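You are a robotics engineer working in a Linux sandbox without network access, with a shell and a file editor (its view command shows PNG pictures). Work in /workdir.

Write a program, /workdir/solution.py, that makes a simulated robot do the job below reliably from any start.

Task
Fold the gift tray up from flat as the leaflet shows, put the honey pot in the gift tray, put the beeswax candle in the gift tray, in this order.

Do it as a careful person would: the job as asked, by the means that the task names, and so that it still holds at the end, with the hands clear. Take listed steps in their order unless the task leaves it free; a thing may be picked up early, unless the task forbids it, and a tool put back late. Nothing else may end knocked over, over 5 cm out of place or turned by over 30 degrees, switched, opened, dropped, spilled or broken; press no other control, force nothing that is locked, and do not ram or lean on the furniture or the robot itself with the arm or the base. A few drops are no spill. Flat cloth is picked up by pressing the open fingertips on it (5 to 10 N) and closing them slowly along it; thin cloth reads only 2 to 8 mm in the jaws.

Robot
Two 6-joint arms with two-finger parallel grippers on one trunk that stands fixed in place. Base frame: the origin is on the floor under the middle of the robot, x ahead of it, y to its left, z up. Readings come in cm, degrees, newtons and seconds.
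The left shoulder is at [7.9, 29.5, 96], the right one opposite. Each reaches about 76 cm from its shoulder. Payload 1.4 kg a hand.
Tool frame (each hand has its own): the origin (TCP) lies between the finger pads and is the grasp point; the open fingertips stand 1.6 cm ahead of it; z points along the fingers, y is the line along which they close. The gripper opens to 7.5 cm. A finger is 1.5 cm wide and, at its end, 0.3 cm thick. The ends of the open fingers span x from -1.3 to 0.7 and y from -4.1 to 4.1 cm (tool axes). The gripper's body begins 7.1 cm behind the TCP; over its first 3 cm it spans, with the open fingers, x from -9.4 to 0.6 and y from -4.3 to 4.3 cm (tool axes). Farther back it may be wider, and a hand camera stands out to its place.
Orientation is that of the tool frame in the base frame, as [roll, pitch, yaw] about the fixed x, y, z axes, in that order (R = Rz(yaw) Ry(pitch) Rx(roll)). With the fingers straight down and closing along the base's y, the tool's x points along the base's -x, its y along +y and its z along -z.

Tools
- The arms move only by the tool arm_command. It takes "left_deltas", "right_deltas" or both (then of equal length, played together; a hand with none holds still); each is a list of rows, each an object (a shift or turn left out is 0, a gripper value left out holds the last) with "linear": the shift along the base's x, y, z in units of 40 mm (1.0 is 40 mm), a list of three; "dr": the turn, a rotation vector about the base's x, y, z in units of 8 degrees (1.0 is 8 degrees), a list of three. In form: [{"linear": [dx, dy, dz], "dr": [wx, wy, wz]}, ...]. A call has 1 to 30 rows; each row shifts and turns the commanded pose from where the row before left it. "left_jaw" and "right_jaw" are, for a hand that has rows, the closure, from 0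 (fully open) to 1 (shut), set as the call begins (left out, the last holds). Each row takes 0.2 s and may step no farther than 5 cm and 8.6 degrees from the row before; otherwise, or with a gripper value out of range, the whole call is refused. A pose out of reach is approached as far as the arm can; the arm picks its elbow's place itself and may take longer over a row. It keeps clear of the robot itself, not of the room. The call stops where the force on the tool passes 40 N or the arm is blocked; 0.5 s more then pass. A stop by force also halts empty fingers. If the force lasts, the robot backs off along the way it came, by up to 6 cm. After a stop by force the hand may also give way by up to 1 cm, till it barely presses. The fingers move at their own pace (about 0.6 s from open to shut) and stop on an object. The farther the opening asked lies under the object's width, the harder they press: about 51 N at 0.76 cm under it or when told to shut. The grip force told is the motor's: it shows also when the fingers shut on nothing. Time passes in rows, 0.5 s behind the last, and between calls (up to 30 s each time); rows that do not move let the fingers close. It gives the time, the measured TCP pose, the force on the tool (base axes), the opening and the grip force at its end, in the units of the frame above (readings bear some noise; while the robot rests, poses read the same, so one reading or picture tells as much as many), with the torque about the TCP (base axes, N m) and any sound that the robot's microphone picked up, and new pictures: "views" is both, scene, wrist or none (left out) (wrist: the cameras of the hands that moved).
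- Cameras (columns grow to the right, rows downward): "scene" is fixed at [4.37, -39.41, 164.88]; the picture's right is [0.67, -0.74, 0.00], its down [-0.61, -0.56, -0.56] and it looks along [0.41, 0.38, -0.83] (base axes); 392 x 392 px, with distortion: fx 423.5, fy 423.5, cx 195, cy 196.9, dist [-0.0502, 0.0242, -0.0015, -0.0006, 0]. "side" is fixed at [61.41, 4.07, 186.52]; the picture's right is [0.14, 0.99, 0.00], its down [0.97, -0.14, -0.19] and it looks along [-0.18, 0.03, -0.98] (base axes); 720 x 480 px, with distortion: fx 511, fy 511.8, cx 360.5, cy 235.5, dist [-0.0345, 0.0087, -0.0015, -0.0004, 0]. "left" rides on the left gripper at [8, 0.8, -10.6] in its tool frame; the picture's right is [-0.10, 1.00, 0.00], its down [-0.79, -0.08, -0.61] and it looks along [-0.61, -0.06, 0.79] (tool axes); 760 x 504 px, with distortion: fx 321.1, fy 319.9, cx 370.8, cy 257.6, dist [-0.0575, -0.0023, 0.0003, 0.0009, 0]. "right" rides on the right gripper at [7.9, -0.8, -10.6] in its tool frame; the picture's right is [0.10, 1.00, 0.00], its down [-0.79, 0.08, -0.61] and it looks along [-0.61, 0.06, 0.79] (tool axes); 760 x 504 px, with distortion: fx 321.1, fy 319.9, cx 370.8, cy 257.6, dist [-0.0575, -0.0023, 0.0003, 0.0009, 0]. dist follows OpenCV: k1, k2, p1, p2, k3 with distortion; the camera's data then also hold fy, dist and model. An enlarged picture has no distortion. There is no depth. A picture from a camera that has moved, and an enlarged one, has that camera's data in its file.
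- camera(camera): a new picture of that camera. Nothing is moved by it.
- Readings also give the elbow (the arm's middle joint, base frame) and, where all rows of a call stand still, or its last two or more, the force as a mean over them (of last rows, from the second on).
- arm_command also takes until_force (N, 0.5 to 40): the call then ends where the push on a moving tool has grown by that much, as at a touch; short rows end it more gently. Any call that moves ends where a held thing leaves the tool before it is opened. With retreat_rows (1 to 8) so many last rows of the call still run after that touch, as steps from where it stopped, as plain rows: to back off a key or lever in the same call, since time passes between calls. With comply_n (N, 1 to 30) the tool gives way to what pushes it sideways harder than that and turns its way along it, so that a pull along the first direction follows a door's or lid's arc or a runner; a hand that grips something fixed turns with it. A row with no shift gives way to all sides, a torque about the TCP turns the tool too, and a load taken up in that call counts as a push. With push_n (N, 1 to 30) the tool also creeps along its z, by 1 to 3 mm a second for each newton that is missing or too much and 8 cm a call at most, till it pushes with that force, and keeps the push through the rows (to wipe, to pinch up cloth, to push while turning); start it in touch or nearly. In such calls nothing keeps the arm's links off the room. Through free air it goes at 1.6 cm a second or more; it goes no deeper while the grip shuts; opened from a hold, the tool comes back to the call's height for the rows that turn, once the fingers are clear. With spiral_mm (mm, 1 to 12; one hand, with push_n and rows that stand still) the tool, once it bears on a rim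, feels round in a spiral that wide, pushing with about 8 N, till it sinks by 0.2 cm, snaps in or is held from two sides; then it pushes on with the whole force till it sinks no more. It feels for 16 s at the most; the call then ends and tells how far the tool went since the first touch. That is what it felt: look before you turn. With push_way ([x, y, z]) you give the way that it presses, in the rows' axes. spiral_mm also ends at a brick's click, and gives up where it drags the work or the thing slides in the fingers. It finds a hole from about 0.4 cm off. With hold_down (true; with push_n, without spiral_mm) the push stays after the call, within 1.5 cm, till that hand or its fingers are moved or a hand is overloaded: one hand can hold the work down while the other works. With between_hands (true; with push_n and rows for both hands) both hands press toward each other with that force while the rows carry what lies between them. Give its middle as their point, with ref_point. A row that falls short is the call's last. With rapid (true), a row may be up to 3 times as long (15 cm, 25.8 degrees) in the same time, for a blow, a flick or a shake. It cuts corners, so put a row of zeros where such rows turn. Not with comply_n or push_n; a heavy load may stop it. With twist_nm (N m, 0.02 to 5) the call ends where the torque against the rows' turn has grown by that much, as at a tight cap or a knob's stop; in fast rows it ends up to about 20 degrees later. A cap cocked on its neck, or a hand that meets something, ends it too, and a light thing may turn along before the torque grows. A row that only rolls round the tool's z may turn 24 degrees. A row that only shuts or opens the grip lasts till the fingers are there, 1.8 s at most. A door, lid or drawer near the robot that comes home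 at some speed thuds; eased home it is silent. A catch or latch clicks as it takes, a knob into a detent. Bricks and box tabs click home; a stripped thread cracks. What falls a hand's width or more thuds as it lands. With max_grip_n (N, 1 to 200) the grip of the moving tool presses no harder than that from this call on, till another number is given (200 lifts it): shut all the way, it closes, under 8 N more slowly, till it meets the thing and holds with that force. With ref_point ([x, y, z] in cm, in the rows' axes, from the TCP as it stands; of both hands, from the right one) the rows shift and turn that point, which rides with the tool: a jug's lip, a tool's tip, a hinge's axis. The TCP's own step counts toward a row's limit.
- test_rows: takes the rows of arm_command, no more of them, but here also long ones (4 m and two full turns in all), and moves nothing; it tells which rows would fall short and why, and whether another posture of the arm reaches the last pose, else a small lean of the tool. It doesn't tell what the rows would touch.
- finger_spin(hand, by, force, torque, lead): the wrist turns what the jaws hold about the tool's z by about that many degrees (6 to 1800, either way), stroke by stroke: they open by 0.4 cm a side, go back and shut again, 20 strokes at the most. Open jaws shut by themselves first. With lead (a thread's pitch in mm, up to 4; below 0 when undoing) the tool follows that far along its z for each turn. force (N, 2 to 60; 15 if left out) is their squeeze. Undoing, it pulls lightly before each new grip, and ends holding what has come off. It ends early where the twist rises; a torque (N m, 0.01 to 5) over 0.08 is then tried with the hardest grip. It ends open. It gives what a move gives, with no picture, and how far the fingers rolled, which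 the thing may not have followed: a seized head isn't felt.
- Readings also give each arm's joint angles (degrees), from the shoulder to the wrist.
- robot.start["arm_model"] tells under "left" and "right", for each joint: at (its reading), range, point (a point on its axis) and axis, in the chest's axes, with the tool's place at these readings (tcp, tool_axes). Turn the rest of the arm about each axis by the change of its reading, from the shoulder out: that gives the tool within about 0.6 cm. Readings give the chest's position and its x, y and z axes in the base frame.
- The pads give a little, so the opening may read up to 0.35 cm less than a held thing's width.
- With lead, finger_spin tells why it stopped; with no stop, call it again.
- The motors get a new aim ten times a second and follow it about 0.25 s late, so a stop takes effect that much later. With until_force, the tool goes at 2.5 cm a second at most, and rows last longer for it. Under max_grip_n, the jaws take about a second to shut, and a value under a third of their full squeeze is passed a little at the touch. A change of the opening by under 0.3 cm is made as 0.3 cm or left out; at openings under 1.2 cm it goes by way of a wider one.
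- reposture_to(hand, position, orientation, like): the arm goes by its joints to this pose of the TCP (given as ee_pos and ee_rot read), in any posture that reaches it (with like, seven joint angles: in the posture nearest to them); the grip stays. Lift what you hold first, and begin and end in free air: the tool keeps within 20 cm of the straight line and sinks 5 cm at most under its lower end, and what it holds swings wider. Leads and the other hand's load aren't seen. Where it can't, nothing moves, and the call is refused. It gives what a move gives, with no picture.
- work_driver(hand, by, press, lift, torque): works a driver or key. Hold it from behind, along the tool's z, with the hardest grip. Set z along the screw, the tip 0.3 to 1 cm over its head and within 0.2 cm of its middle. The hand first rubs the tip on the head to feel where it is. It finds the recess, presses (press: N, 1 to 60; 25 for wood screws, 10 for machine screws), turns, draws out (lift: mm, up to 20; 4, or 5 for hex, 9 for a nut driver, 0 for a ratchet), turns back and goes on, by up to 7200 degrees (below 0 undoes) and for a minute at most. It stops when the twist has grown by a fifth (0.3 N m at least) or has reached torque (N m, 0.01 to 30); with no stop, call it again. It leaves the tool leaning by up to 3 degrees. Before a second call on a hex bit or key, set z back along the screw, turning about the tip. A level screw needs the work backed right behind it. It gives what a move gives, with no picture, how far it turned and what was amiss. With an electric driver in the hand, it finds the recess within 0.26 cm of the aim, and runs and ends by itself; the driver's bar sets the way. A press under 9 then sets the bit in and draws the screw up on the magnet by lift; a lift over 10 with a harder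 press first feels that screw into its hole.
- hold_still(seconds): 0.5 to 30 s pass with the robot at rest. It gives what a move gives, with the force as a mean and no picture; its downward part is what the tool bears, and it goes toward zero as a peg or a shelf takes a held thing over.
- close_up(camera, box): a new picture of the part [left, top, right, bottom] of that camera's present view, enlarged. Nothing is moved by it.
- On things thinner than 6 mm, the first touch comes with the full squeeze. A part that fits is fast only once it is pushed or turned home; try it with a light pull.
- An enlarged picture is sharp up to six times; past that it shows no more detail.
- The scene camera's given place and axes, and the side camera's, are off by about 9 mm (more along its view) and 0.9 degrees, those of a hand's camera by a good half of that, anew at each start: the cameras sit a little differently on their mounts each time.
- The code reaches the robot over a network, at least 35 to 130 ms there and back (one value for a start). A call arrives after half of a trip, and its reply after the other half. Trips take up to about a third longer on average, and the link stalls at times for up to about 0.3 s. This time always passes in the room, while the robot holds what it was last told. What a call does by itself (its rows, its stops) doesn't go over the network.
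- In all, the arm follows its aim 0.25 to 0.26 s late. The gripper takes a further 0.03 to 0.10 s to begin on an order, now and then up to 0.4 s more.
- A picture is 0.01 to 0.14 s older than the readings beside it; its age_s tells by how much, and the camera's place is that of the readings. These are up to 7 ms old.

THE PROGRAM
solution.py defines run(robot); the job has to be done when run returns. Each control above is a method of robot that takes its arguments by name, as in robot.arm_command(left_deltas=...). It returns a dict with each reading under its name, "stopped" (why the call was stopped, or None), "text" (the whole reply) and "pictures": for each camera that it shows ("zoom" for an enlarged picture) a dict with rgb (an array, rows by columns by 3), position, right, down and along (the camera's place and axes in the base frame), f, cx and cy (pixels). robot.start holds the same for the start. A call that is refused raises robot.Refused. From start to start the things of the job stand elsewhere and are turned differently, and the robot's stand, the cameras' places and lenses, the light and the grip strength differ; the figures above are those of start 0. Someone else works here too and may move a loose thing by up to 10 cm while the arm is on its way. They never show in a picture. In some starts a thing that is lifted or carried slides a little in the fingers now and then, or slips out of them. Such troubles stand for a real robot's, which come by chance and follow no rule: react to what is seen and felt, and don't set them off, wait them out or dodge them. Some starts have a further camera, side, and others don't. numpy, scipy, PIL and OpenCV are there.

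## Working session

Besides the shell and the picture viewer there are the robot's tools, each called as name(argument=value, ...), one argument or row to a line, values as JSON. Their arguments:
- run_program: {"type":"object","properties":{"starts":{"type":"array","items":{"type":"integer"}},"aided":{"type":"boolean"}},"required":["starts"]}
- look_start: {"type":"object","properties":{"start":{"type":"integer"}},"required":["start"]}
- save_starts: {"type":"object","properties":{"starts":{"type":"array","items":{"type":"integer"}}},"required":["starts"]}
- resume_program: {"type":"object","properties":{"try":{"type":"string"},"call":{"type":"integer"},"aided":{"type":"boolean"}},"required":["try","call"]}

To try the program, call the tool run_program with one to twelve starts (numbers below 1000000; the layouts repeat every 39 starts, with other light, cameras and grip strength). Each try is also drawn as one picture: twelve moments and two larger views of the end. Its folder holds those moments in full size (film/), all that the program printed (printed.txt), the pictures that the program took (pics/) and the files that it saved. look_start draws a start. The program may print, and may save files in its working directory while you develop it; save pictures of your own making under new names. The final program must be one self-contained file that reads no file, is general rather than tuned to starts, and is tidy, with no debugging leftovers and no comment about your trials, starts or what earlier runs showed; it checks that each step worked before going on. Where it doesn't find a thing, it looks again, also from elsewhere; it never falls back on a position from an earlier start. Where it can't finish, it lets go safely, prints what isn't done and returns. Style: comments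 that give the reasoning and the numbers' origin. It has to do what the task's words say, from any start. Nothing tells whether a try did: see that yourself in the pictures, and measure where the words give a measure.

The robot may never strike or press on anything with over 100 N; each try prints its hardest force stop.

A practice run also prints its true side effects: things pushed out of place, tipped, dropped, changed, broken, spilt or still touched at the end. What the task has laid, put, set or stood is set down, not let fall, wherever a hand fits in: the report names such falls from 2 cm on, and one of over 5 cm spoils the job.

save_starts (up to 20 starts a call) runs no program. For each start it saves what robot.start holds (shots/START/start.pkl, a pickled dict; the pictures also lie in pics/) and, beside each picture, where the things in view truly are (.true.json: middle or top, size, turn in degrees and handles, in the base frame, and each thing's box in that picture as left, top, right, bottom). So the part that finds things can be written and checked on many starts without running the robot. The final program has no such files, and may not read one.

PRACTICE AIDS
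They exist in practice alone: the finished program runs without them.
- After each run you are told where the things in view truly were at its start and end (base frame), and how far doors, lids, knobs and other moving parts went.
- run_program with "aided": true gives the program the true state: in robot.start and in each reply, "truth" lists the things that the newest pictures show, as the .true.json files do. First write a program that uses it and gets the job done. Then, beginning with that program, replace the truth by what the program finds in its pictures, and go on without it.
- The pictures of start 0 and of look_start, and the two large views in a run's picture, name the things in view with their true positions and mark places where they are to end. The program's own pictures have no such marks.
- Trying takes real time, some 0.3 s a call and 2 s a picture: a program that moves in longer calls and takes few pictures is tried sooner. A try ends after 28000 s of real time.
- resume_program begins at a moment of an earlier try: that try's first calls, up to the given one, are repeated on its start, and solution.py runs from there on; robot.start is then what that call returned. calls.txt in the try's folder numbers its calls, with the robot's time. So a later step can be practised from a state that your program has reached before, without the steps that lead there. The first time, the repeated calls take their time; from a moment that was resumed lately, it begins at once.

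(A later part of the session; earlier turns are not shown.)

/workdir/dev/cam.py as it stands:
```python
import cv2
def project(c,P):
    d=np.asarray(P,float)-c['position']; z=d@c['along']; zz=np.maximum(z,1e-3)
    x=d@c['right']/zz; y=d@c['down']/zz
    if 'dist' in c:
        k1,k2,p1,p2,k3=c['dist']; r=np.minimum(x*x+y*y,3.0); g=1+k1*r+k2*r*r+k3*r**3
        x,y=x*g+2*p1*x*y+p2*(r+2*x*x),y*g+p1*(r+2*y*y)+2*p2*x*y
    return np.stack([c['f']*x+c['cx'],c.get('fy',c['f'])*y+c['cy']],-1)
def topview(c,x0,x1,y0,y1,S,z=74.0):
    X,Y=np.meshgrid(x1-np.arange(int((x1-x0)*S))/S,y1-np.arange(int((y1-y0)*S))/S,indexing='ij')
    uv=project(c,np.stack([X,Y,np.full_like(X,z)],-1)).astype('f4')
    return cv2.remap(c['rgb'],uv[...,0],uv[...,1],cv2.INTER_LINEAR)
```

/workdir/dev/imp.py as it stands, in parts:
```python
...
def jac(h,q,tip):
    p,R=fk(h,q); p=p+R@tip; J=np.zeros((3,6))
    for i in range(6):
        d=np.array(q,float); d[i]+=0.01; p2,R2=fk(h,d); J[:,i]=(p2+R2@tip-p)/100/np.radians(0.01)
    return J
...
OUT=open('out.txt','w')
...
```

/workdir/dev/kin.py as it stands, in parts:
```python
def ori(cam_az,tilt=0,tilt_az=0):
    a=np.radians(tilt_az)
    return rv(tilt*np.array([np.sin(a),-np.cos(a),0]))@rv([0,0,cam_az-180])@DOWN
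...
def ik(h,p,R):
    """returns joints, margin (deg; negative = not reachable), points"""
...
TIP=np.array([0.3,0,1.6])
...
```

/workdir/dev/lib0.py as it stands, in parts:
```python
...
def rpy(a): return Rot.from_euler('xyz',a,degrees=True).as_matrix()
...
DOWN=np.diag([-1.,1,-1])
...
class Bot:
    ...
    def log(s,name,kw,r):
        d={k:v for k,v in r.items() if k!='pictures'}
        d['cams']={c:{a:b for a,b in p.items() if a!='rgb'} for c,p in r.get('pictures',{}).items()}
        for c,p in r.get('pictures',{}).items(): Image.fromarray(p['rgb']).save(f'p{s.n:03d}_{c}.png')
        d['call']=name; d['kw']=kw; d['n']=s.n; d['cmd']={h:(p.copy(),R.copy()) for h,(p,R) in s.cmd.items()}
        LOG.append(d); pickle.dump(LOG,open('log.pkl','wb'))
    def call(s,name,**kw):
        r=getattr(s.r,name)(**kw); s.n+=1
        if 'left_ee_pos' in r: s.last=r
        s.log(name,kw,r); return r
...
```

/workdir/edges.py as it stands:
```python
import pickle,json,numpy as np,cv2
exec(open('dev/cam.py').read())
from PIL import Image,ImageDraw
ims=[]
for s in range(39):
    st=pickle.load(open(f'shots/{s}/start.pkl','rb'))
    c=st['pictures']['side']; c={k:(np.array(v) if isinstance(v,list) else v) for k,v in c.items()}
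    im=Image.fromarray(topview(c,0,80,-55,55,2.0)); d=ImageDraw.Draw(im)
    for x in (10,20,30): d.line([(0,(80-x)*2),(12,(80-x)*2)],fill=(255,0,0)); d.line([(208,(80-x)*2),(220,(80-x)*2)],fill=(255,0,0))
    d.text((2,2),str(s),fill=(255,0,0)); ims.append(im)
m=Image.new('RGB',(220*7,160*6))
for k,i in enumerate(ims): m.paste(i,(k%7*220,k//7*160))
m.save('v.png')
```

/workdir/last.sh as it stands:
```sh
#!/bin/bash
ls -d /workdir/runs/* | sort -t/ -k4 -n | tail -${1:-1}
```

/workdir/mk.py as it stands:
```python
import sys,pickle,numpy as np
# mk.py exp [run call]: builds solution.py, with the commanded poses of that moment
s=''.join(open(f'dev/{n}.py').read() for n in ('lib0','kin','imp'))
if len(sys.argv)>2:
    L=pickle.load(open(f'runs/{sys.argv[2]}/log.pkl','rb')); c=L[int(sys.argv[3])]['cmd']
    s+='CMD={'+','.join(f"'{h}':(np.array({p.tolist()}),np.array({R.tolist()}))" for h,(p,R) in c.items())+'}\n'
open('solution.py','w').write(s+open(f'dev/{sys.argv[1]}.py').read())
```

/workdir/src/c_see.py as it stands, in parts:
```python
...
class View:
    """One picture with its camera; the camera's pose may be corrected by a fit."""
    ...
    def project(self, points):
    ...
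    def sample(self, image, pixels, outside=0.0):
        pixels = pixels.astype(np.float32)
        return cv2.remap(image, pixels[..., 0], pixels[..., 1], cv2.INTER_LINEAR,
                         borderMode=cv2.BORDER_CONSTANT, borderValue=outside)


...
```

View /workdir/v.png

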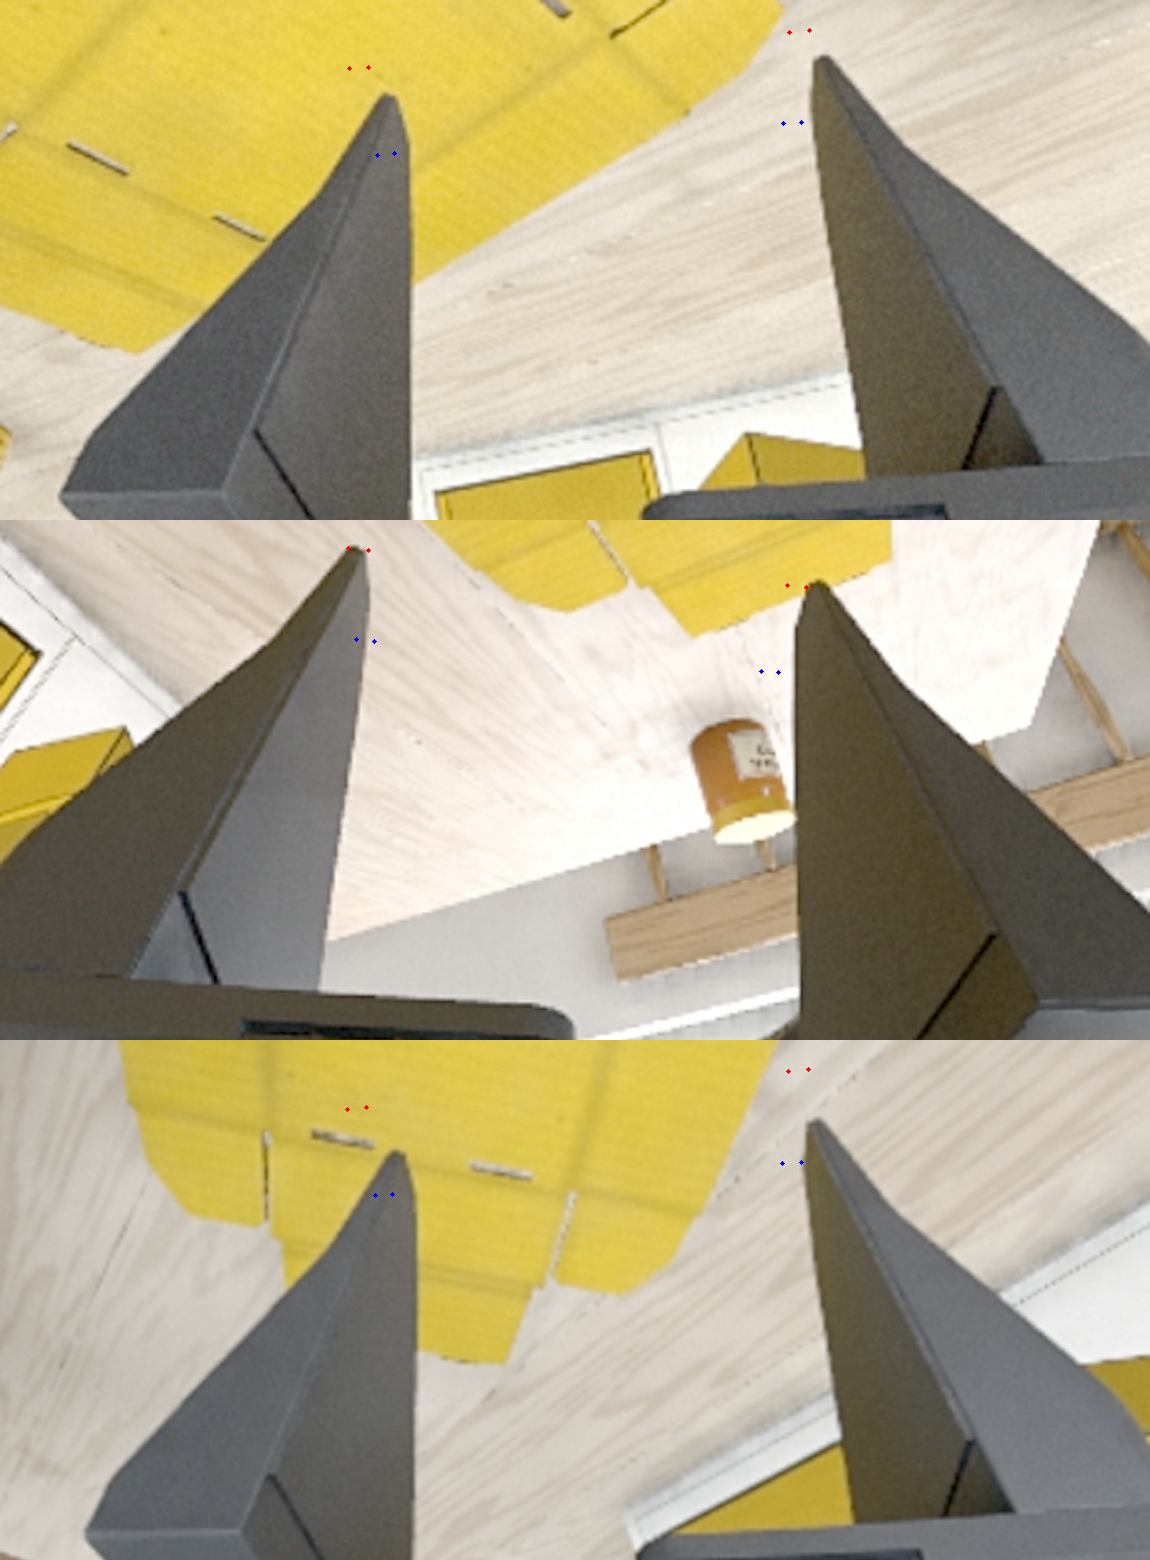

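```bash
cd /workdir; cat > t7.py <<'EOF'
exec(open('t5.py').read().split('def tips')[0])
exec(open('dev/imp.py').read().split('class Imp')[0]); exec(open('dev/kin.py').read().split('TIP=')[0])
k=0; ALL=[]
for d in ('017_start18','017_start33','017_start5'):
    L=pickle.load(open(f'runs/{d}/log.pkl','rb'))
    for h in ('left','right'):
        E=[];Dq=[];Q=[]
        for a,l in zip(L,L[1:]):
            if h+'_deltas' not in l['kw']: continue
            if any('reach' in x for x in l): break
            qm=lambda l: ik(h,np.array(l[h+'_ee_pos']),rpy(l[h+'_ee_rot']))[0]
            qc=ik(h,*l['cmd'][h])[0]; E.append(qc-qm(l)); Dq.append((qc-qm(a))/len(l['kw'][h+'_deltas'])); Q.append(jac(h,qc,np.array([-3,0,-10.]))[2])
        E=np.array(E);Dq=np.array(Dq);Q=np.array(Q); ALL.append((E,Dq,Q))
        s=''
        for j in range(6):
            p=E[Dq[:,j]>0.15,j]; m=E[Dq[:,j]<-0.15,j]; s+=f' | {p.mean():.2f}~{p.std():.2f} {m.mean():.2f}~{m.std():.2f}'
        print(d[4:],h[0],s)
E,Dq,Q=[np.vstack(x) for x in zip(*ALL)]
for j in range(6):
    ok=abs(Dq[:,j])>0.15; s=np.sign(Dq[ok,j]); A=np.c_[s,s*abs(Q[ok,j]),Q[ok,j],Dq[ok,j],np.ones(ok.sum())]
    c=np.linalg.lstsq(A,E[ok,j],rcond=None)[0]; print(j,c,(E[ok,j]-A@c).std(),abs(Q[:,j]).mean(),abs(Dq[ok,j]).mean())
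EOF
python3 t7.py 2>&1 | grep -v -i warn
```

```text
start18 l  | 0.16~0.13 -0.51~0.15 | 0.62~0.94 -2.13~0.50 | 1.41~0.59 0.54~2.00 | 0.67~0.61 -1.94~0.59 | 0.79~0.33 -1.57~0.43 | 0.88~0.51 -2.87~0.26
start18 r  | 0.19~0.21 -0.39~0.15 | 1.70~0.32 -1.25~0.33 | 0.38~0.35 -1.73~0.34 | 1.63~0.63 -0.66~0.54 | 1.45~0.78 -1.96~0.72 | 0.68~0.29 -3.05~0.47
start33 l  | -0.17~0.33 -1.03~0.00 | 1.21~0.00 -1.25~0.00 | 0.54~0.77 -0.76~0.36 | 0.66~0.00 -1.57~1.09 | 0.79~0.19 -2.14~0.40 | 2.42~0.87 -0.97~0.41
start33 r  | 0.53~0.12 -0.41~0.07 | 1.11~0.35 -2.12~0.45 | 0.95~0.79 -1.09~0.72 | 1.41~0.38 -1.79~0.93 | 1.44~0.72 -0.55~0.26 | 2.74~0.42 -1.08~0.35
start5 l  | 0.45~0.49 -0.45~0.52 | 0.65~0.18 -1.41~0.36 | 0.83~0.33 -0.86~0.27 | 0.37~0.37 -1.37~0.67 | 0.91~0.96 -1.29~0.80 | 1.75~0.40 -2.44~0.86
start5 r  | 0.48~0.11 -0.66~0.23 | 1.40~0.32 -1.73~0.16 | 0.95~0.52 -1.17~0.72 | 1.30~0.50 -1.03~0.66 | 1.51~0.73 -1.56~0.35 | 2.41~0.27 -0.94~0.35
0 [ 5.02e-01  8.00e+10 -1.68e+10 -8.13e-02 -7.84e-02] 0.2860788676771895 2.892630783983662e-13 1.3385073957218598
1 [ 0.57  2.32  2.82 -0.01  0.74] 0.5694278377071897 0.3983720821657809 1.0392184520630392
2 [ 1.77 -4.13 -7.42  0.08 -1.87] 1.081297371829907 0.25887604125698926 1.4070468887931773
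3 [ 0.9   6.17 -4.39  0.2  -0.18] 0.7537579275402475 0.02140570221001435 1.2980240304097173
4 [ 0.73  3.06 -1.74  0.3  -0.15] 0.6193592232869215 0.019407121803292387 1.8264758977973004
5 [  0.71 -31.49  52.65   0.24  -0.14] 0.9055236523814467 0.0031985431402298016 4.988906859132311
```

```bash
cd /workdir; python3 edges.py
```

```text
(no output)
```

View /workdir/v.png

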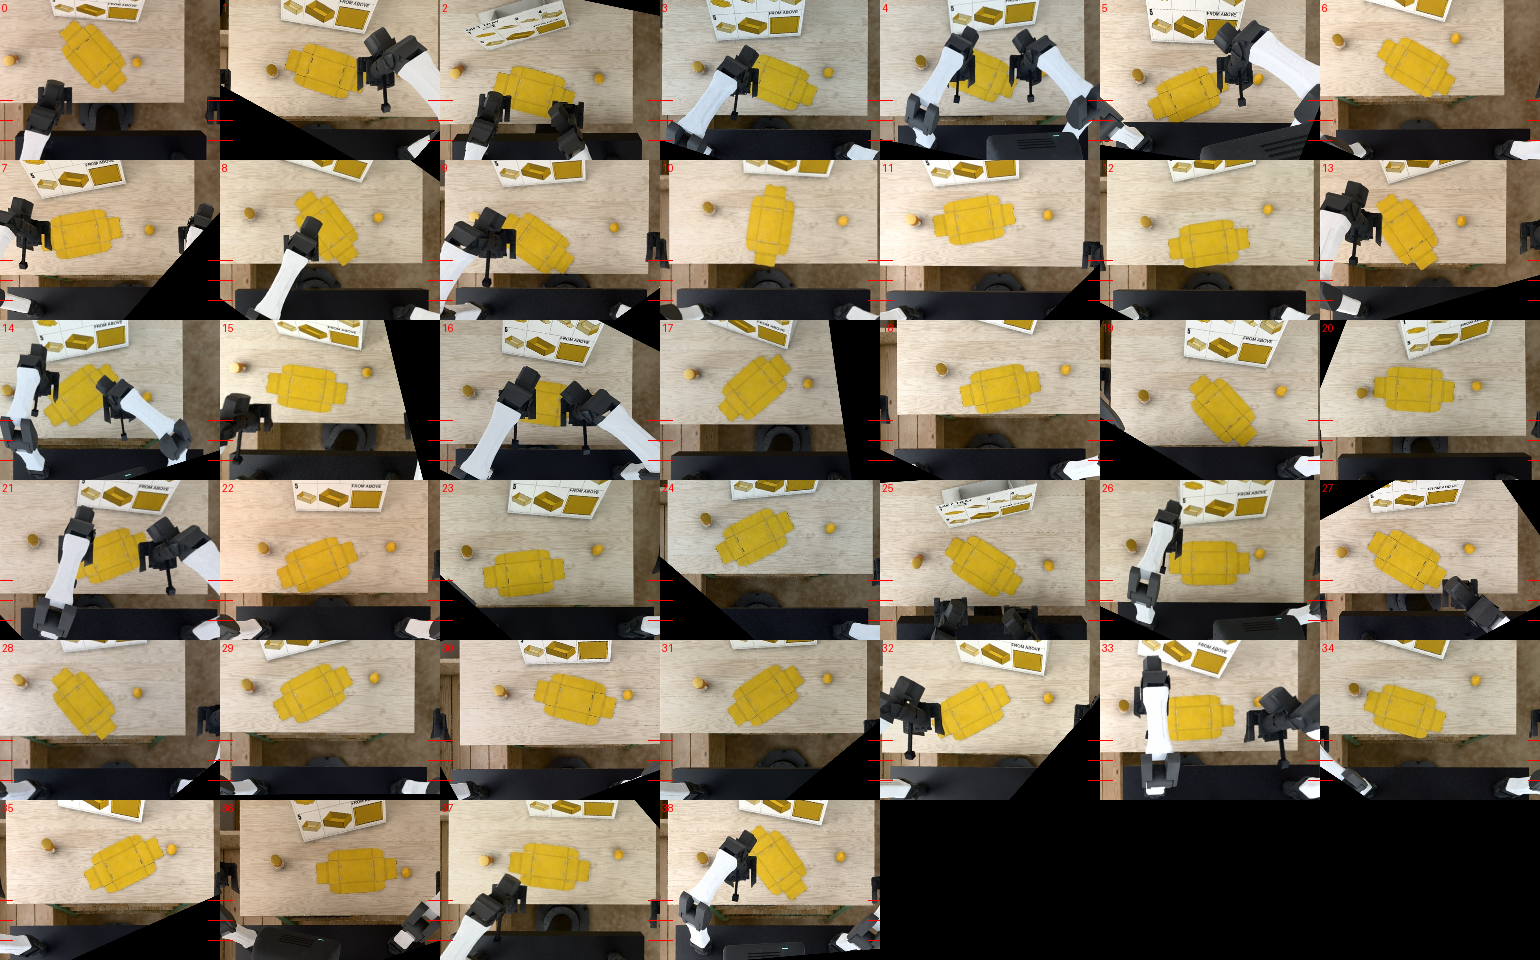

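```bash
cd /workdir; cat > t8.py <<'EOF'
exec(open('dev/tfit.py').read())
import json
def top(v,x0,x1,y0,y1,S,z=74):
    X,Y=np.meshgrid(np.arange(x0,x1,1/S),np.arange(y0,y1,1/S),indexing='ij'); P=np.stack([X,Y,np.full_like(X,z)],-1)
    return v.project(P),X,Y
rows=[]
for s in range(39):
    st=pickle.load(open(f'shots/{s}/start.pkl','rb')); T={}
    for f in glob.glob(f'shots/{s}/pics/*.true.json'):
        for t in json.load(open(f))['things']: T[t['name']]=t
    v=View(st['pictures']['side']); px,X,Y=top(v,8,45,-30,35,4)
    g=v.sample(v.rgb.astype('f4').mean(2),px); d=np.clip(g[4:]-g[:-4],0,60).mean(1); e=X[2+d.argmax(),0]
    p=T['honey pot']['centre'];c=T['beeswax candle']['centre'];b=T['gift tray']
    rows.append([s,e,b['centre'][0]-e,b['centre'][1],b['yaw']%180,p[0]-e,p[1],c[0]-e,c[1],p[1]-c[1],(p[1]+c[1])/2])
np.set_printoptions(precision=0); R=np.array(rows); print(R); print(R.min(0));print(R.max(0)); np.save('layouts.npy',R)
EOF
python3 t8.py
```

```text
[[  0.  29.  22.   8.  42.  21.  48.  19. -14.  62.  17.]
 [  1.  22.  23.   3.  72.  22.  29.  22. -34.  63.  -3.]
 [  2.  14.  20.   7.  75.  32.  44.  28. -26.  70.   9.]
 [  3.  22.  17.  -2.  68.  24.  36.  22. -27.  64.   5.]
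 [  4.  23.  21.   6.  67.  25.  34.  22. -27.  60.   4.]
 [  5.  19.  13.  11. 113.  21.  36.  21. -23.  59.   6.]
 [  6.  32.  15.   6.  60.  27.  44.  29. -13.  57.  16.]
 [  7.  23.  20.  14. 100.  28.  44.  22. -20.  64.  12.]
 [  8.  28.  17.   1.  37.  24.  38.  22. -25.  63.   7.]
 [  9.  24.  15.   9.  55.  27.  38.  23. -30.  68.   4.]
 [ 10.  28.  19.   1. 171.  27.  31.  21. -35.  66.  -2.]
 [ 11.  27.  23.   7. 100.  22.  35.  26. -29.  64.   3.]
 [ 12.  27.  12.   0.  99.  21.  31.  29. -29.  60.   1.]
 [ 13.  28.  15.  12.  35.  26.  48.  20. -15.  63.  16.]
 [ 14.  21.  24.  13. 127.  24.  48.  22. -19.  68.  14.]
 [ 15.  29.  17.  12.  82.  27.  45.  25. -18.  63.  14.]
 [ 16.  18.  21.   4.  82.  26.  40.  24. -23.  62.   8.]
 [ 17.  28.  18.   8. 131.  25.  38.  21. -18.  56.  10.]
 [ 18.  33.  12.  -6. 101.  21.  23.  22. -38.  61.  -8.]
 [ 19.  17.  18.  -5.  42.  24.  34.  27. -34.  68.   0.]
 [ 20.  22.  24.   8.  86.  23.  34.  26. -23.  56.   6.]
 [ 21.  23.  19.   2. 112.  25.  39.  23. -28.  67.   6.]
 [ 22.  24.  13.   8. 111.  20.  33.  22. -29.  62.   2.]
 [ 23.  16.  17.  12.  97.  27.  40.  28. -24.  64.   8.]
 [ 24.  34.  18.   7. 117.  26.  32.  22. -30.  62.   1.]
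 [ 25.  17.  21.   3.  58.  24.  36.  21. -29.  65.   3.]
 [ 26.  19.  18.   0.  90.  25.  38.  23. -25.  63.   7.]
 [ 27.  24.  16.  12.  60.  20.  44.  21. -18.  62.  13.]
 [ 28.  32.  17.  14.  40.  26.  44.  22. -13.  57.  15.]
 [ 29.  34.  18.   8. 118.  21.  39.  26. -22.  61.   8.]
 [ 30.  28.  22. -11.  76.  25.  24.  24. -37.  62.  -7.]
 [ 31.  34.  18.   3. 124.  23.  34.  26. -28.  62.   3.]
 [ 32.  24.  21.  12. 118.  22.  37.  27. -27.  64.   5.]
 [ 33.  25.  15.   9.  93.  20.  43.  22. -23.  66.  10.]
 [ 34.  33.  11.  13.  74.  21.  38.  26. -22.  60.   8.]
 [ 35.  28.  19.  -7. 116.  27.  29.  26. -31.  60.  -1.]
 [ 36.  22.  23. -12.  93.  26.  26.  21. -37.  63.  -5.]
 [ 37.  28.  18.   1.  83.  21.  31.  25. -34.  65.  -1.]
 [ 38.  28.  21.  -3.  36.  22.  33.  24. -35.  68.  -1.]]
[  0.  14.  11. -12.  35.  20.  23.  19. -38.  56.  -8.]
[ 38.  34.  24.  14. 171.  32.  48.  29. -13.  70.  17.]
```

```bash
cd /workdir; python3 -c "
from PIL import Image
m=Image.new('RGB',(1520,1008))
for k,f in enumerate(['2/pics/000_side','2/pics/000_left','23/pics/000_side','23/pics/000_right']): m.paste(Image.open(f'shots/{f}.png'),(k%2*760,k//2*504))
m.save('v.png')"
```

```text
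(no output)
```

View /workdir/v.png

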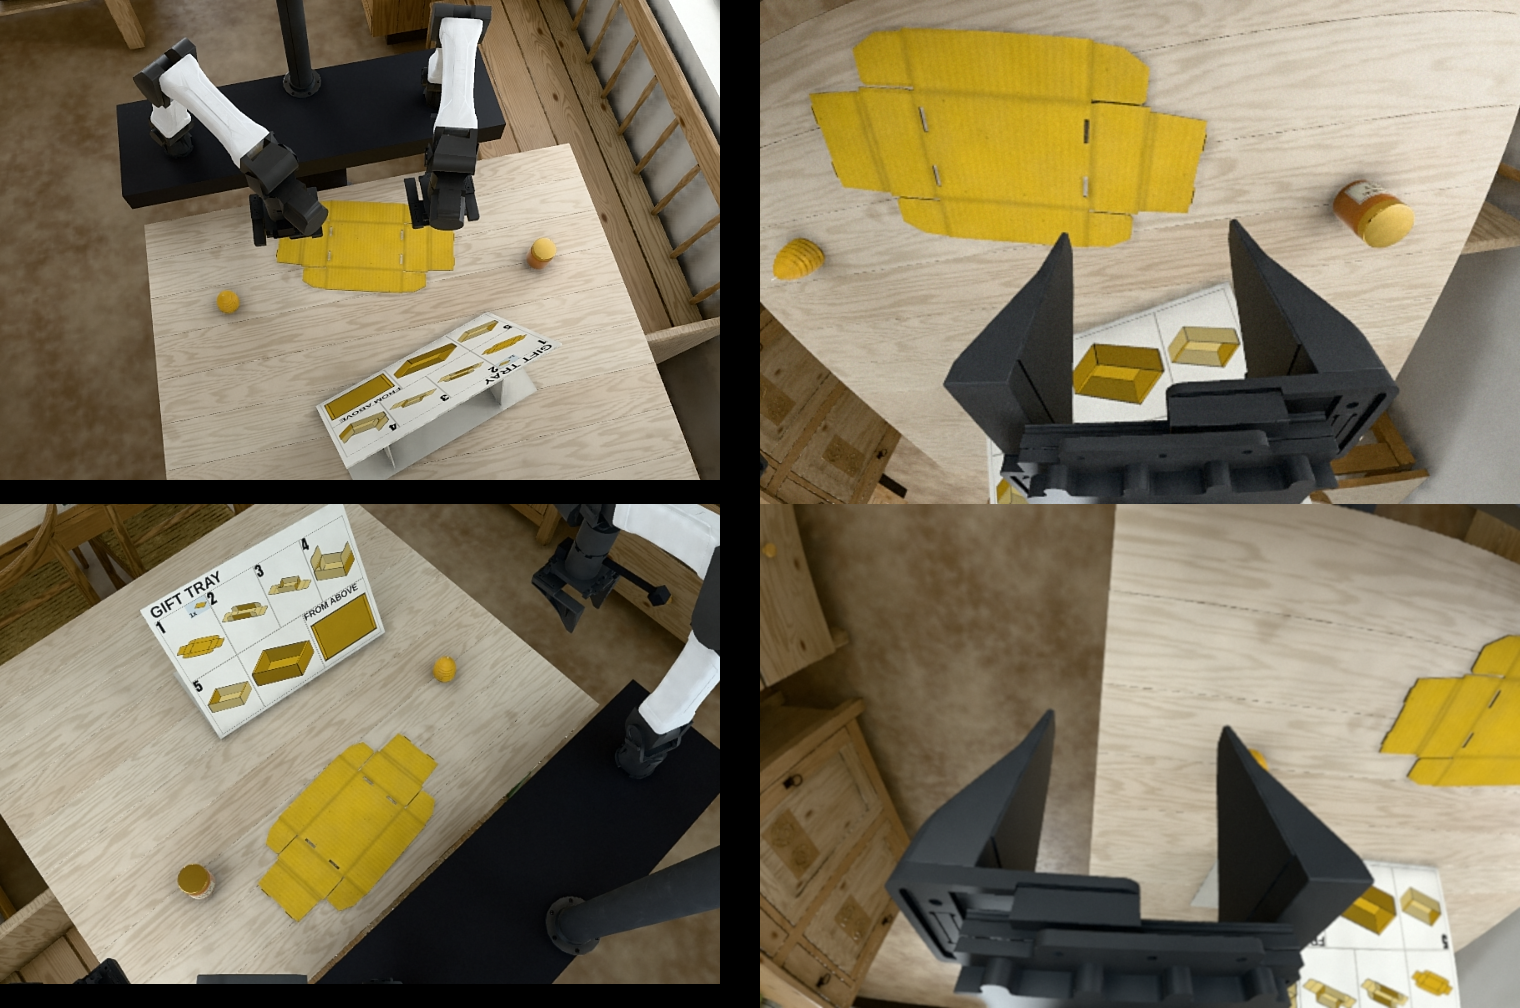

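```bash
cd /workdir; cat > dev/e13.py <<'EOF'
def run(robot):
    import re
    b=Bot(robot); h='left'
    p0=np.array([36,12,92.]); b.call('reposture_to',hand='right',position=[30,-40,98],orientation=[180,0,180])
    b.call('reposture_to',hand=h,position=p0.tolist(),orientation=[180,0,180]); first=0
    for y in (8,):
      for taz in (-90,-112,-135,-157,180):
        for tilt in (20,35,50):
            line=[]
            for cam in (45,90,135,180,225):
                R=ori(cam,tilt,taz); xs=np.arange(28,5,-1.); ps=[np.array([x,y,73.2])-R@TIP for x in xs]
                ms=np.array([ik(h,p,R)[1] for p in ps]); ok=ms>3
                if not ok[3:].any(): line.append('   -   '); continue
                k0=int(np.argmax(ok)); k1=k0+int(np.argmin(np.r_[ok[k0:],False]))
                b.cmd[h]=(p0,DOWN); rows=b.rows(h,[(ps[k0]+[0,0,8],R)],50,50); n0=len(rows)
                rows+=b.rows(h,[(p,R) for p in ps[k0:k1]],50,50)
                t=robot.test_rows(**{h+'_deltas':rows})['text']; m=re.search(r'rows? (\d+)',t) if 'short' in t else None
                if m and first<3: print(t[:400],file=OUT); first+=1
                line.append(f'{xs[k1-1]:3.0f}ik  ' if not m else f'{xs[k0]-(int(m.group(1))-n0-2):3.0f}g({xs[k1-1]:.0f})')
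            print(y,taz,tilt,*line,file=OUT,flush=True)
EOF
python3 mk.py e13
```

```text
(no output)
```

run_program(
  starts=[2],
  aided=true,
)

```text
start 2: the program ran to its end; ended at 8 s after 77 calls; force stops 0; side effects: none; picture: runs/018_start2/film.png
truly, at the start (base frame, cm): gift tray middle [33.9, 6.9, 74.1], turned -105.0 degrees; honey pot middle [45.4, 44.2, 77.2], turned -106.0 degrees; gift tray inside top [34.3, 6.8, 74.3], turned -105.0 degrees; beeswax candle middle [41.1, -25.5, 76.7], turned -105.0 degrees; gift tray right wall top middle [30.2, -7.1, 74.1], turned to -0.0 degrees (shut 90.0, open 0.0); gift tray right inner wall middle [29.5, -9.9, 74.1], turned to -0.0 degrees (shut 90.0, open 0.0); gift tray left wall top middle [37.7, 20.9, 74.1], turned to -0.0 degrees (shut 90.0, open 0.0); gift tray right outer wall middle [31.0, -4.2, 74.1], turned to 0.0 degrees (shut 90.0, open 0.0); gift tray left outer wall middle [36.9, 18.1, 74.1], turned to 0.0 degrees (shut 90.0, open 0.0); gift tray left inner wall middle [38.4, 23.8, 74.1], turned to -0.0 degrees (shut 90.0, open 0.0); gift tray left front ear middle [28.9, 19.6, 74.1], turned to -0.0 degrees (shut 90.0, open 0.0); gift tray right back ear middle [39.0, -5.8, 74.1], turned to -0.0 degrees (shut 90.0, open 0.0); gift tray right front ear middle [23.2, -1.6, 74.1], turned to -0.0 degrees (shut 90.0, open 0.0); gift tray left back ear middle [44.7, 15.4, 74.1], turned to 0.0 degrees (shut 90.0, open 0.0); gift tray front wall middle [25.9, 9.1, 74.1], turned to -0.0 degrees (shut 90.0, open 0.0); gift tray back wall middle [42.0, 4.8, 74.1], turned to -0.0 degrees (shut 90.0, open 0.0)
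truly, at the end (base frame, cm): gift tray middle [33.9, 6.9, 74.1], turned -105.0 degrees; honey pot middle [45.4, 44.2, 77.2], turned -106.0 degrees; gift tray inside top [34.3, 6.8, 74.3], turned -105.0 degrees; beeswax candle middle [41.1, -25.5, 76.7], turned -105.0 degrees; gift tray left outer wall middle [36.9, 18.1, 74.1], turned to 0.0 degrees (shut 90.0, open 0.0); gift tray left wall top middle [37.7, 20.9, 74.1], turned to -0.0 degrees (shut 90.0, open 0.0); gift tray left front ear middle [28.9, 19.6, 74.1], turned to -0.0 degrees (shut 90.0, open 0.0); gift tray left back ear middle [44.7, 15.4, 74.1], turned to 0.0 degrees (shut 90.0, open 0.0); gift tray front wall middle [25.9, 9.1, 74.1], turned to -0.0 degrees (shut 90.0, open 0.0); gift tray back wall middle [42.0, 4.8, 74.1], turned to -0.0 degrees (shut 90.0, open 0.0); gift tray left inner wall middle [38.4, 23.8, 74.1], turned to -0.0 degrees (shut 90.0, open 0.0); gift tray right outer wall middle [31.0, -4.2, 74.1], turned to 0.0 degrees (shut 90.0, open 0.0); gift tray right front ear middle [23.2, -1.6, 74.1], turned to -0.0 degrees (shut 90.0, open 0.0); gift tray right back ear middle [39.0, -5.8, 74.1], turned to -0.0 degrees (shut 90.0, open 0.0); gift tray right wall top middle [30.2, -7.1, 74.1], turned to -0.0 degrees (shut 90.0, open 0.0); gift tray right inner wall middle [29.5, -9.9, 74.1], turned to -0.0 degrees (shut 90.0, open 0.0)
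truly, parts that move: gift tray right wall top turns from 90 (shut) to 0 (open) degrees: -0 at the start, -0 to -0 on the way, -0 at the end; gift tray right inner wall turns from 90 (shut) to 0 (open) degrees: -0 at the start, -0 to -0 on the way, -0 at the end; gift tray left wall top turns from 90 (shut) to 0 (open) degrees: -0 at the start, -0 to -0 on the way, -0 at the end; gift tray right outer wall turns from 90 (shut) to 0 (open) degrees: 0 at the start, 0 to 0 on the way, 0 at the end; gift tray left outer wall turns from 90 (shut) to 0 (open) degrees: 0 at the start, 0 to 0 on the way, 0 at the end; gift tray left inner wall turns from 90 (shut) to 0 (open) degrees: -0 at the start, -0 to -0 on the way, -0 at the end; gift tray left front ear turns from 90 (shut) to 0 (open) degrees: -0 at the start, -0 to -0 on the way, -0 at the end; gift tray right back ear turns from 90 (shut) to 0 (open) degrees: -0 at the start, -0 to -0 on the way, -0 at the end
```

```bash
cd /workdir; cat $(./last.sh)/out.txt
```

```text
left hand would fall short: row 5, 6, 7, 8, 9, 10, 11, 12, 13, 14, 15, 16, 17, 18, 19, 20, 21, 22, 23, 24, 25, 26 (row 5: the arm would meet the robot's body; short by 0.8 cm and 0.0 degrees; no clear posture reaches the last pose from here)
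left hand would fall short: row 9, 10, 11, 12, 13, 14, 15, 16, 17, 18, 19, 20, 21, 22, 23, 24, 25 (row 9: the arm would meet the robot's body; short by 0.8 cm and 0.0 degrees; no clear posture reaches the last pose from here)
left hand would fall short: row 7, 8, 9, 10, 11, 12, 13, 14, 15, 16, 17, 18, 19, 20, 21, 22, 23, 24 (row 7: the arm would meet the robot's body; short by 0.5 cm and 0.0 degrees; no clear posture reaches the last pose from here)
8 -90 20  28g(6)  23g(6)  24g(6)  26g(6)  21g(9)
8 -90 35  28g(17)  23g(11)  24g(10)  27g(12)  24g(14)
8 -90 50  28g(22)  23g(18)  21g(15)  27g(14)  25g(14)
8 -112 20  27g(6)  22g(6)  22g(6)  24g(6)  20g(6)
8 -112 35  26g(9)  21g(6)  21g(6)  23g(6)  19g(9)
8 -112 50  25g(14)  21g(10)  20g(7)  22g(6)  17g(7)
8 -135 20  26g(6)  21g(6)  20g(6)  16g(6)  19g(6)
8 -135 35  24g(6)  20g(6)  18g(6)  19g(6)  18g(6)
8 -135 50  22g(6)  18g(6)  17g(6)  17g(6)  14g(6)
8 -157 20  25g(6)  20g(6)  19g(6)  15g(6)  19g(6)
8 -157 35  22g(6)  19g(6)  17g(6)  14g(6)  17g(6)
8 -157 50  19g(6)  17g(6)  16g(6)  12g(6)  16g(6)
8 180 20  25g(6)  20g(6)  19g(6)  15g(6)  19g(6)
8 180 35  22g(6)  18g(6)  17g(6)  13g(6)  17g(6)
8 180 50  29g(6)  27g(6)  26g(6)  27g(6)  29g(6)
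```

```bash
cd /workdir; sed -i 's/for y in (8,):/for y in (0,8,16,24):/; s/for taz in (-90,-112,-135,-157,180):/for taz in (-145,-165,175):/; s/for tilt in (20,35,50):/for tilt in (30,40,48):/; s/for cam in (45,90,135,180,225):/for cam in (150,165,180,195,210):/; s/xs=np.arange(28,5,-1.)/xs=np.arange(24,5,-1.)/; s/73.2/73.6/; s/first<3/first<0/' dev/e13.py; python3 mk.py e13
```

```text
(no output)
```

run_program(
  starts=[23],
)

```text
start 23: the program ran to its end; ended at 15 s after 182 calls; force stops 0; side effects: none; picture: runs/019_start23/film.png
truly, at the start (base frame, cm): gift tray middle [33.9, 12.4, 74.1], turned -83.0 degrees; honey pot middle [43.3, 40.4, 77.2], turned -102.0 degrees; gift tray inside top [34.3, 12.5, 74.3], turned -83.0 degrees; beeswax candle middle [45.0, -23.7, 76.7], turned -67.0 degrees; gift tray left inner wall middle [31.9, 29.7, 74.1], turned to -0.0 degrees (shut 90.0, open 0.0); gift tray left wall top middle [32.3, 26.8, 74.1], turned to -0.0 degrees (shut 90.0, open 0.0); gift tray left outer wall middle [32.6, 23.8, 74.1], turned to 0.0 degrees (shut 90.0, open 0.0); gift tray right inner wall middle [35.9, -4.9, 74.1], turned to -0.0 degrees (shut 90.0, open 0.0); gift tray left front ear middle [24.6, 22.4, 74.1], turned to -0.0 degrees (shut 90.0, open 0.0); gift tray left back ear middle [40.8, 24.2, 74.1], turned to 0.0 degrees (shut 90.0, open 0.0); gift tray right wall top middle [35.6, -2.0, 74.1], turned to -0.0 degrees (shut 90.0, open 0.0)
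truly, at the end (base frame, cm): gift tray middle [33.9, 12.4, 74.1], turned -83.0 degrees; honey pot middle [43.3, 40.4, 77.2], turned -102.0 degrees; gift tray inside top [34.3, 12.5, 74.3], turned -83.0 degrees; beeswax candle middle [45.0, -23.7, 76.7], turned -67.0 degrees; gift tray back wall middle [42.2, 13.4, 74.1], turned to -0.0 degrees (shut 90.0, open 0.0); gift tray front wall middle [25.7, 11.5, 74.1], turned to -0.0 degrees (shut 90.0, open 0.0); gift tray right outer wall middle [35.2, 1.0, 74.1], turned to 0.0 degrees (shut 90.0, open 0.0); gift tray right back ear middle [43.3, 2.5, 74.1], turned to -0.0 degrees (shut 90.0, open 0.0); gift tray left outer wall middle [32.6, 23.8, 74.1], turned to 0.0 degrees (shut 90.0, open 0.0); gift tray left back ear middle [40.8, 24.2, 74.1], turned to 0.0 degrees (shut 90.0, open 0.0); gift tray right wall top middle [35.6, -2.0, 74.1], turned to -0.0 degrees (shut 90.0, open 0.0); gift tray right front ear middle [27.1, 0.6, 74.1], turned to -0.0 degrees (shut 90.0, open 0.0); gift tray left wall top middle [32.3, 26.8, 74.1], turned to -0.0 degrees (shut 90.0, open 0.0); gift tray left front ear middle [24.6, 22.4, 74.1], turned to -0.0 degrees (shut 90.0, open 0.0); gift tray right inner wall middle [35.9, -4.9, 74.1], turned to -0.0 degrees (shut 90.0, open 0.0); gift tray left inner wall middle [31.9, 29.7, 74.1], turned to -0.0 degrees (shut 90.0, open 0.0)
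truly, parts that move: gift tray left inner wall turns from 90 (shut) to 0 (open) degrees: -0 at the start, -0 to -0 on the way, -0 at the end; gift tray left wall top turns from 90 (shut) to 0 (open) degrees: -0 at the start, -0 to -0 on the way, -0 at the end; gift tray left outer wall turns from 90 (shut) to 0 (open) degrees: 0 at the start, 0 to 0 on the way, 0 at the end; gift tray right inner wall turns from 90 (shut) to 0 (open) degrees: -0 at the start, -0 to -0 on the way, -0 at the end; gift tray left front ear turns from 90 (shut) to 0 (open) degrees: -0 at the start, -0 to -0 on the way, -0 at the end; gift tray left back ear turns from 90 (shut) to 0 (open) degrees: 0 at the start, 0 to 0 on the way, 0 at the end; gift tray right wall top turns from 90 (shut) to 0 (open) degrees: -0 at the start, -0 to -0 on the way, -0 at the end; gift tray back wall turns from 90 (shut) to 0 (open) degrees: -0 at the start, -0 to -0 on the way, -0 at the end
```

```bash
cd /workdir; cat $(./last.sh)/out.txt
```

```text
0 -145 30  18g(6)  16g(6)  15g(6)  16g(6)  17g(6)
0 -145 40  17g(6)  17g(6)  14g(6)  14g(6)  16g(6)
0 -145 48  16g(6)  16g(6)  13g(6)  12g(6)  14g(6)
0 -165 30  17g(6)  16g(6)  14g(6)  15g(6)  17g(6)
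0 -165 40  16g(6)  15g(6)  13g(6)  14g(6)  16g(6)
0 -165 48  15g(6)  14g(6)  12g(6)  12g(6)  15g(6)
0 175 30  17g(6)  15g(6)  14g(6)  15g(6)  17g(6)
0 175 40  26g(6)  26g(6)  26g(6)  14g(6)  16g(6)
0 175 48  21g(6)  22g(6)  23g(6)  23g(6)  24g(6)
8 -145 30  18g(6)  16g(6)  15g(6)  16g(6)  17g(6)
8 -145 40  17g(6)  17g(6)  14g(6)  14g(6)  16g(6)
8 -145 48  16g(6)  16g(6)  13g(6)  12g(6)  14g(6)
8 -165 30  17g(6)  16g(6)  14g(6)  15g(6)  17g(6)
8 -165 40  16g(6)  15g(6)  13g(6)  14g(6)  16g(6)
8 -165 48  15g(6)  14g(6)  12g(6)  12g(6)  15g(6)
8 175 30  17g(6)  15g(6)  14g(6)  15g(6)  17g(6)
8 175 40  16g(6)  14g(6)  12g(6)  14g(6)  16g(6)
8 175 48  26g(6)  26g(6)  26g(6)  13g(6)  15g(6)
16 -145 30  18g(6)  16g(6)  15g(6)  16g(6)  17g(6)
16 -145 40  17g(6)  17g(6)  14g(6)  14g(6)  16g(6)
16 -145 48  16g(6)  16g(6)  13g(6)  12g(6)  14g(6)
16 -165 30  17g(6)  16g(6)  14g(6)  15g(6)  17g(6)
16 -165 40  16g(6)  15g(6)  13g(6)  14g(6)  16g(6)
16 -165 48  15g(6)  14g(6)  12g(6)  12g(6)  15g(6)
16 175 30  17g(6)  15g(6)  14g(6)  15g(6)  17g(6)
16 175 40  16g(6)  14g(6)  12g(6)  14g(6)  16g(6)
16 175 48  15g(6)  13g(6)  11g(6)  13g(6)  15g(6)
24 -145 30  18g(6)  16g(6)  15g(6)  16g(6)  17g(6)
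24 -145 40  17g(6)  17g(6)  14g(6)  14g(6)  16g(6)
24 -145 48  16g(6)  16g(6)  13g(6)  12g(6)  14g(6)
24 -165 30  17g(6)  16g(6)  14g(6)  15g(6)  17g(6)
24 -165 40  16g(6)  15g(6)  13g(6)  14g(6)  16g(6)
24 -165 48  15g(6)  14g(6)  12g(6)  12g(6)  15g(6)
24 175 30  17g(6)  15g(6)  14g(6)  15g(6)  17g(6)
24 175 40  16g(6)  14g(6)  12g(6)  14g(6)  16g(6)
24 175 48  15g(6)  13g(6)  11g(6)  13g(6)  15g(6)
```

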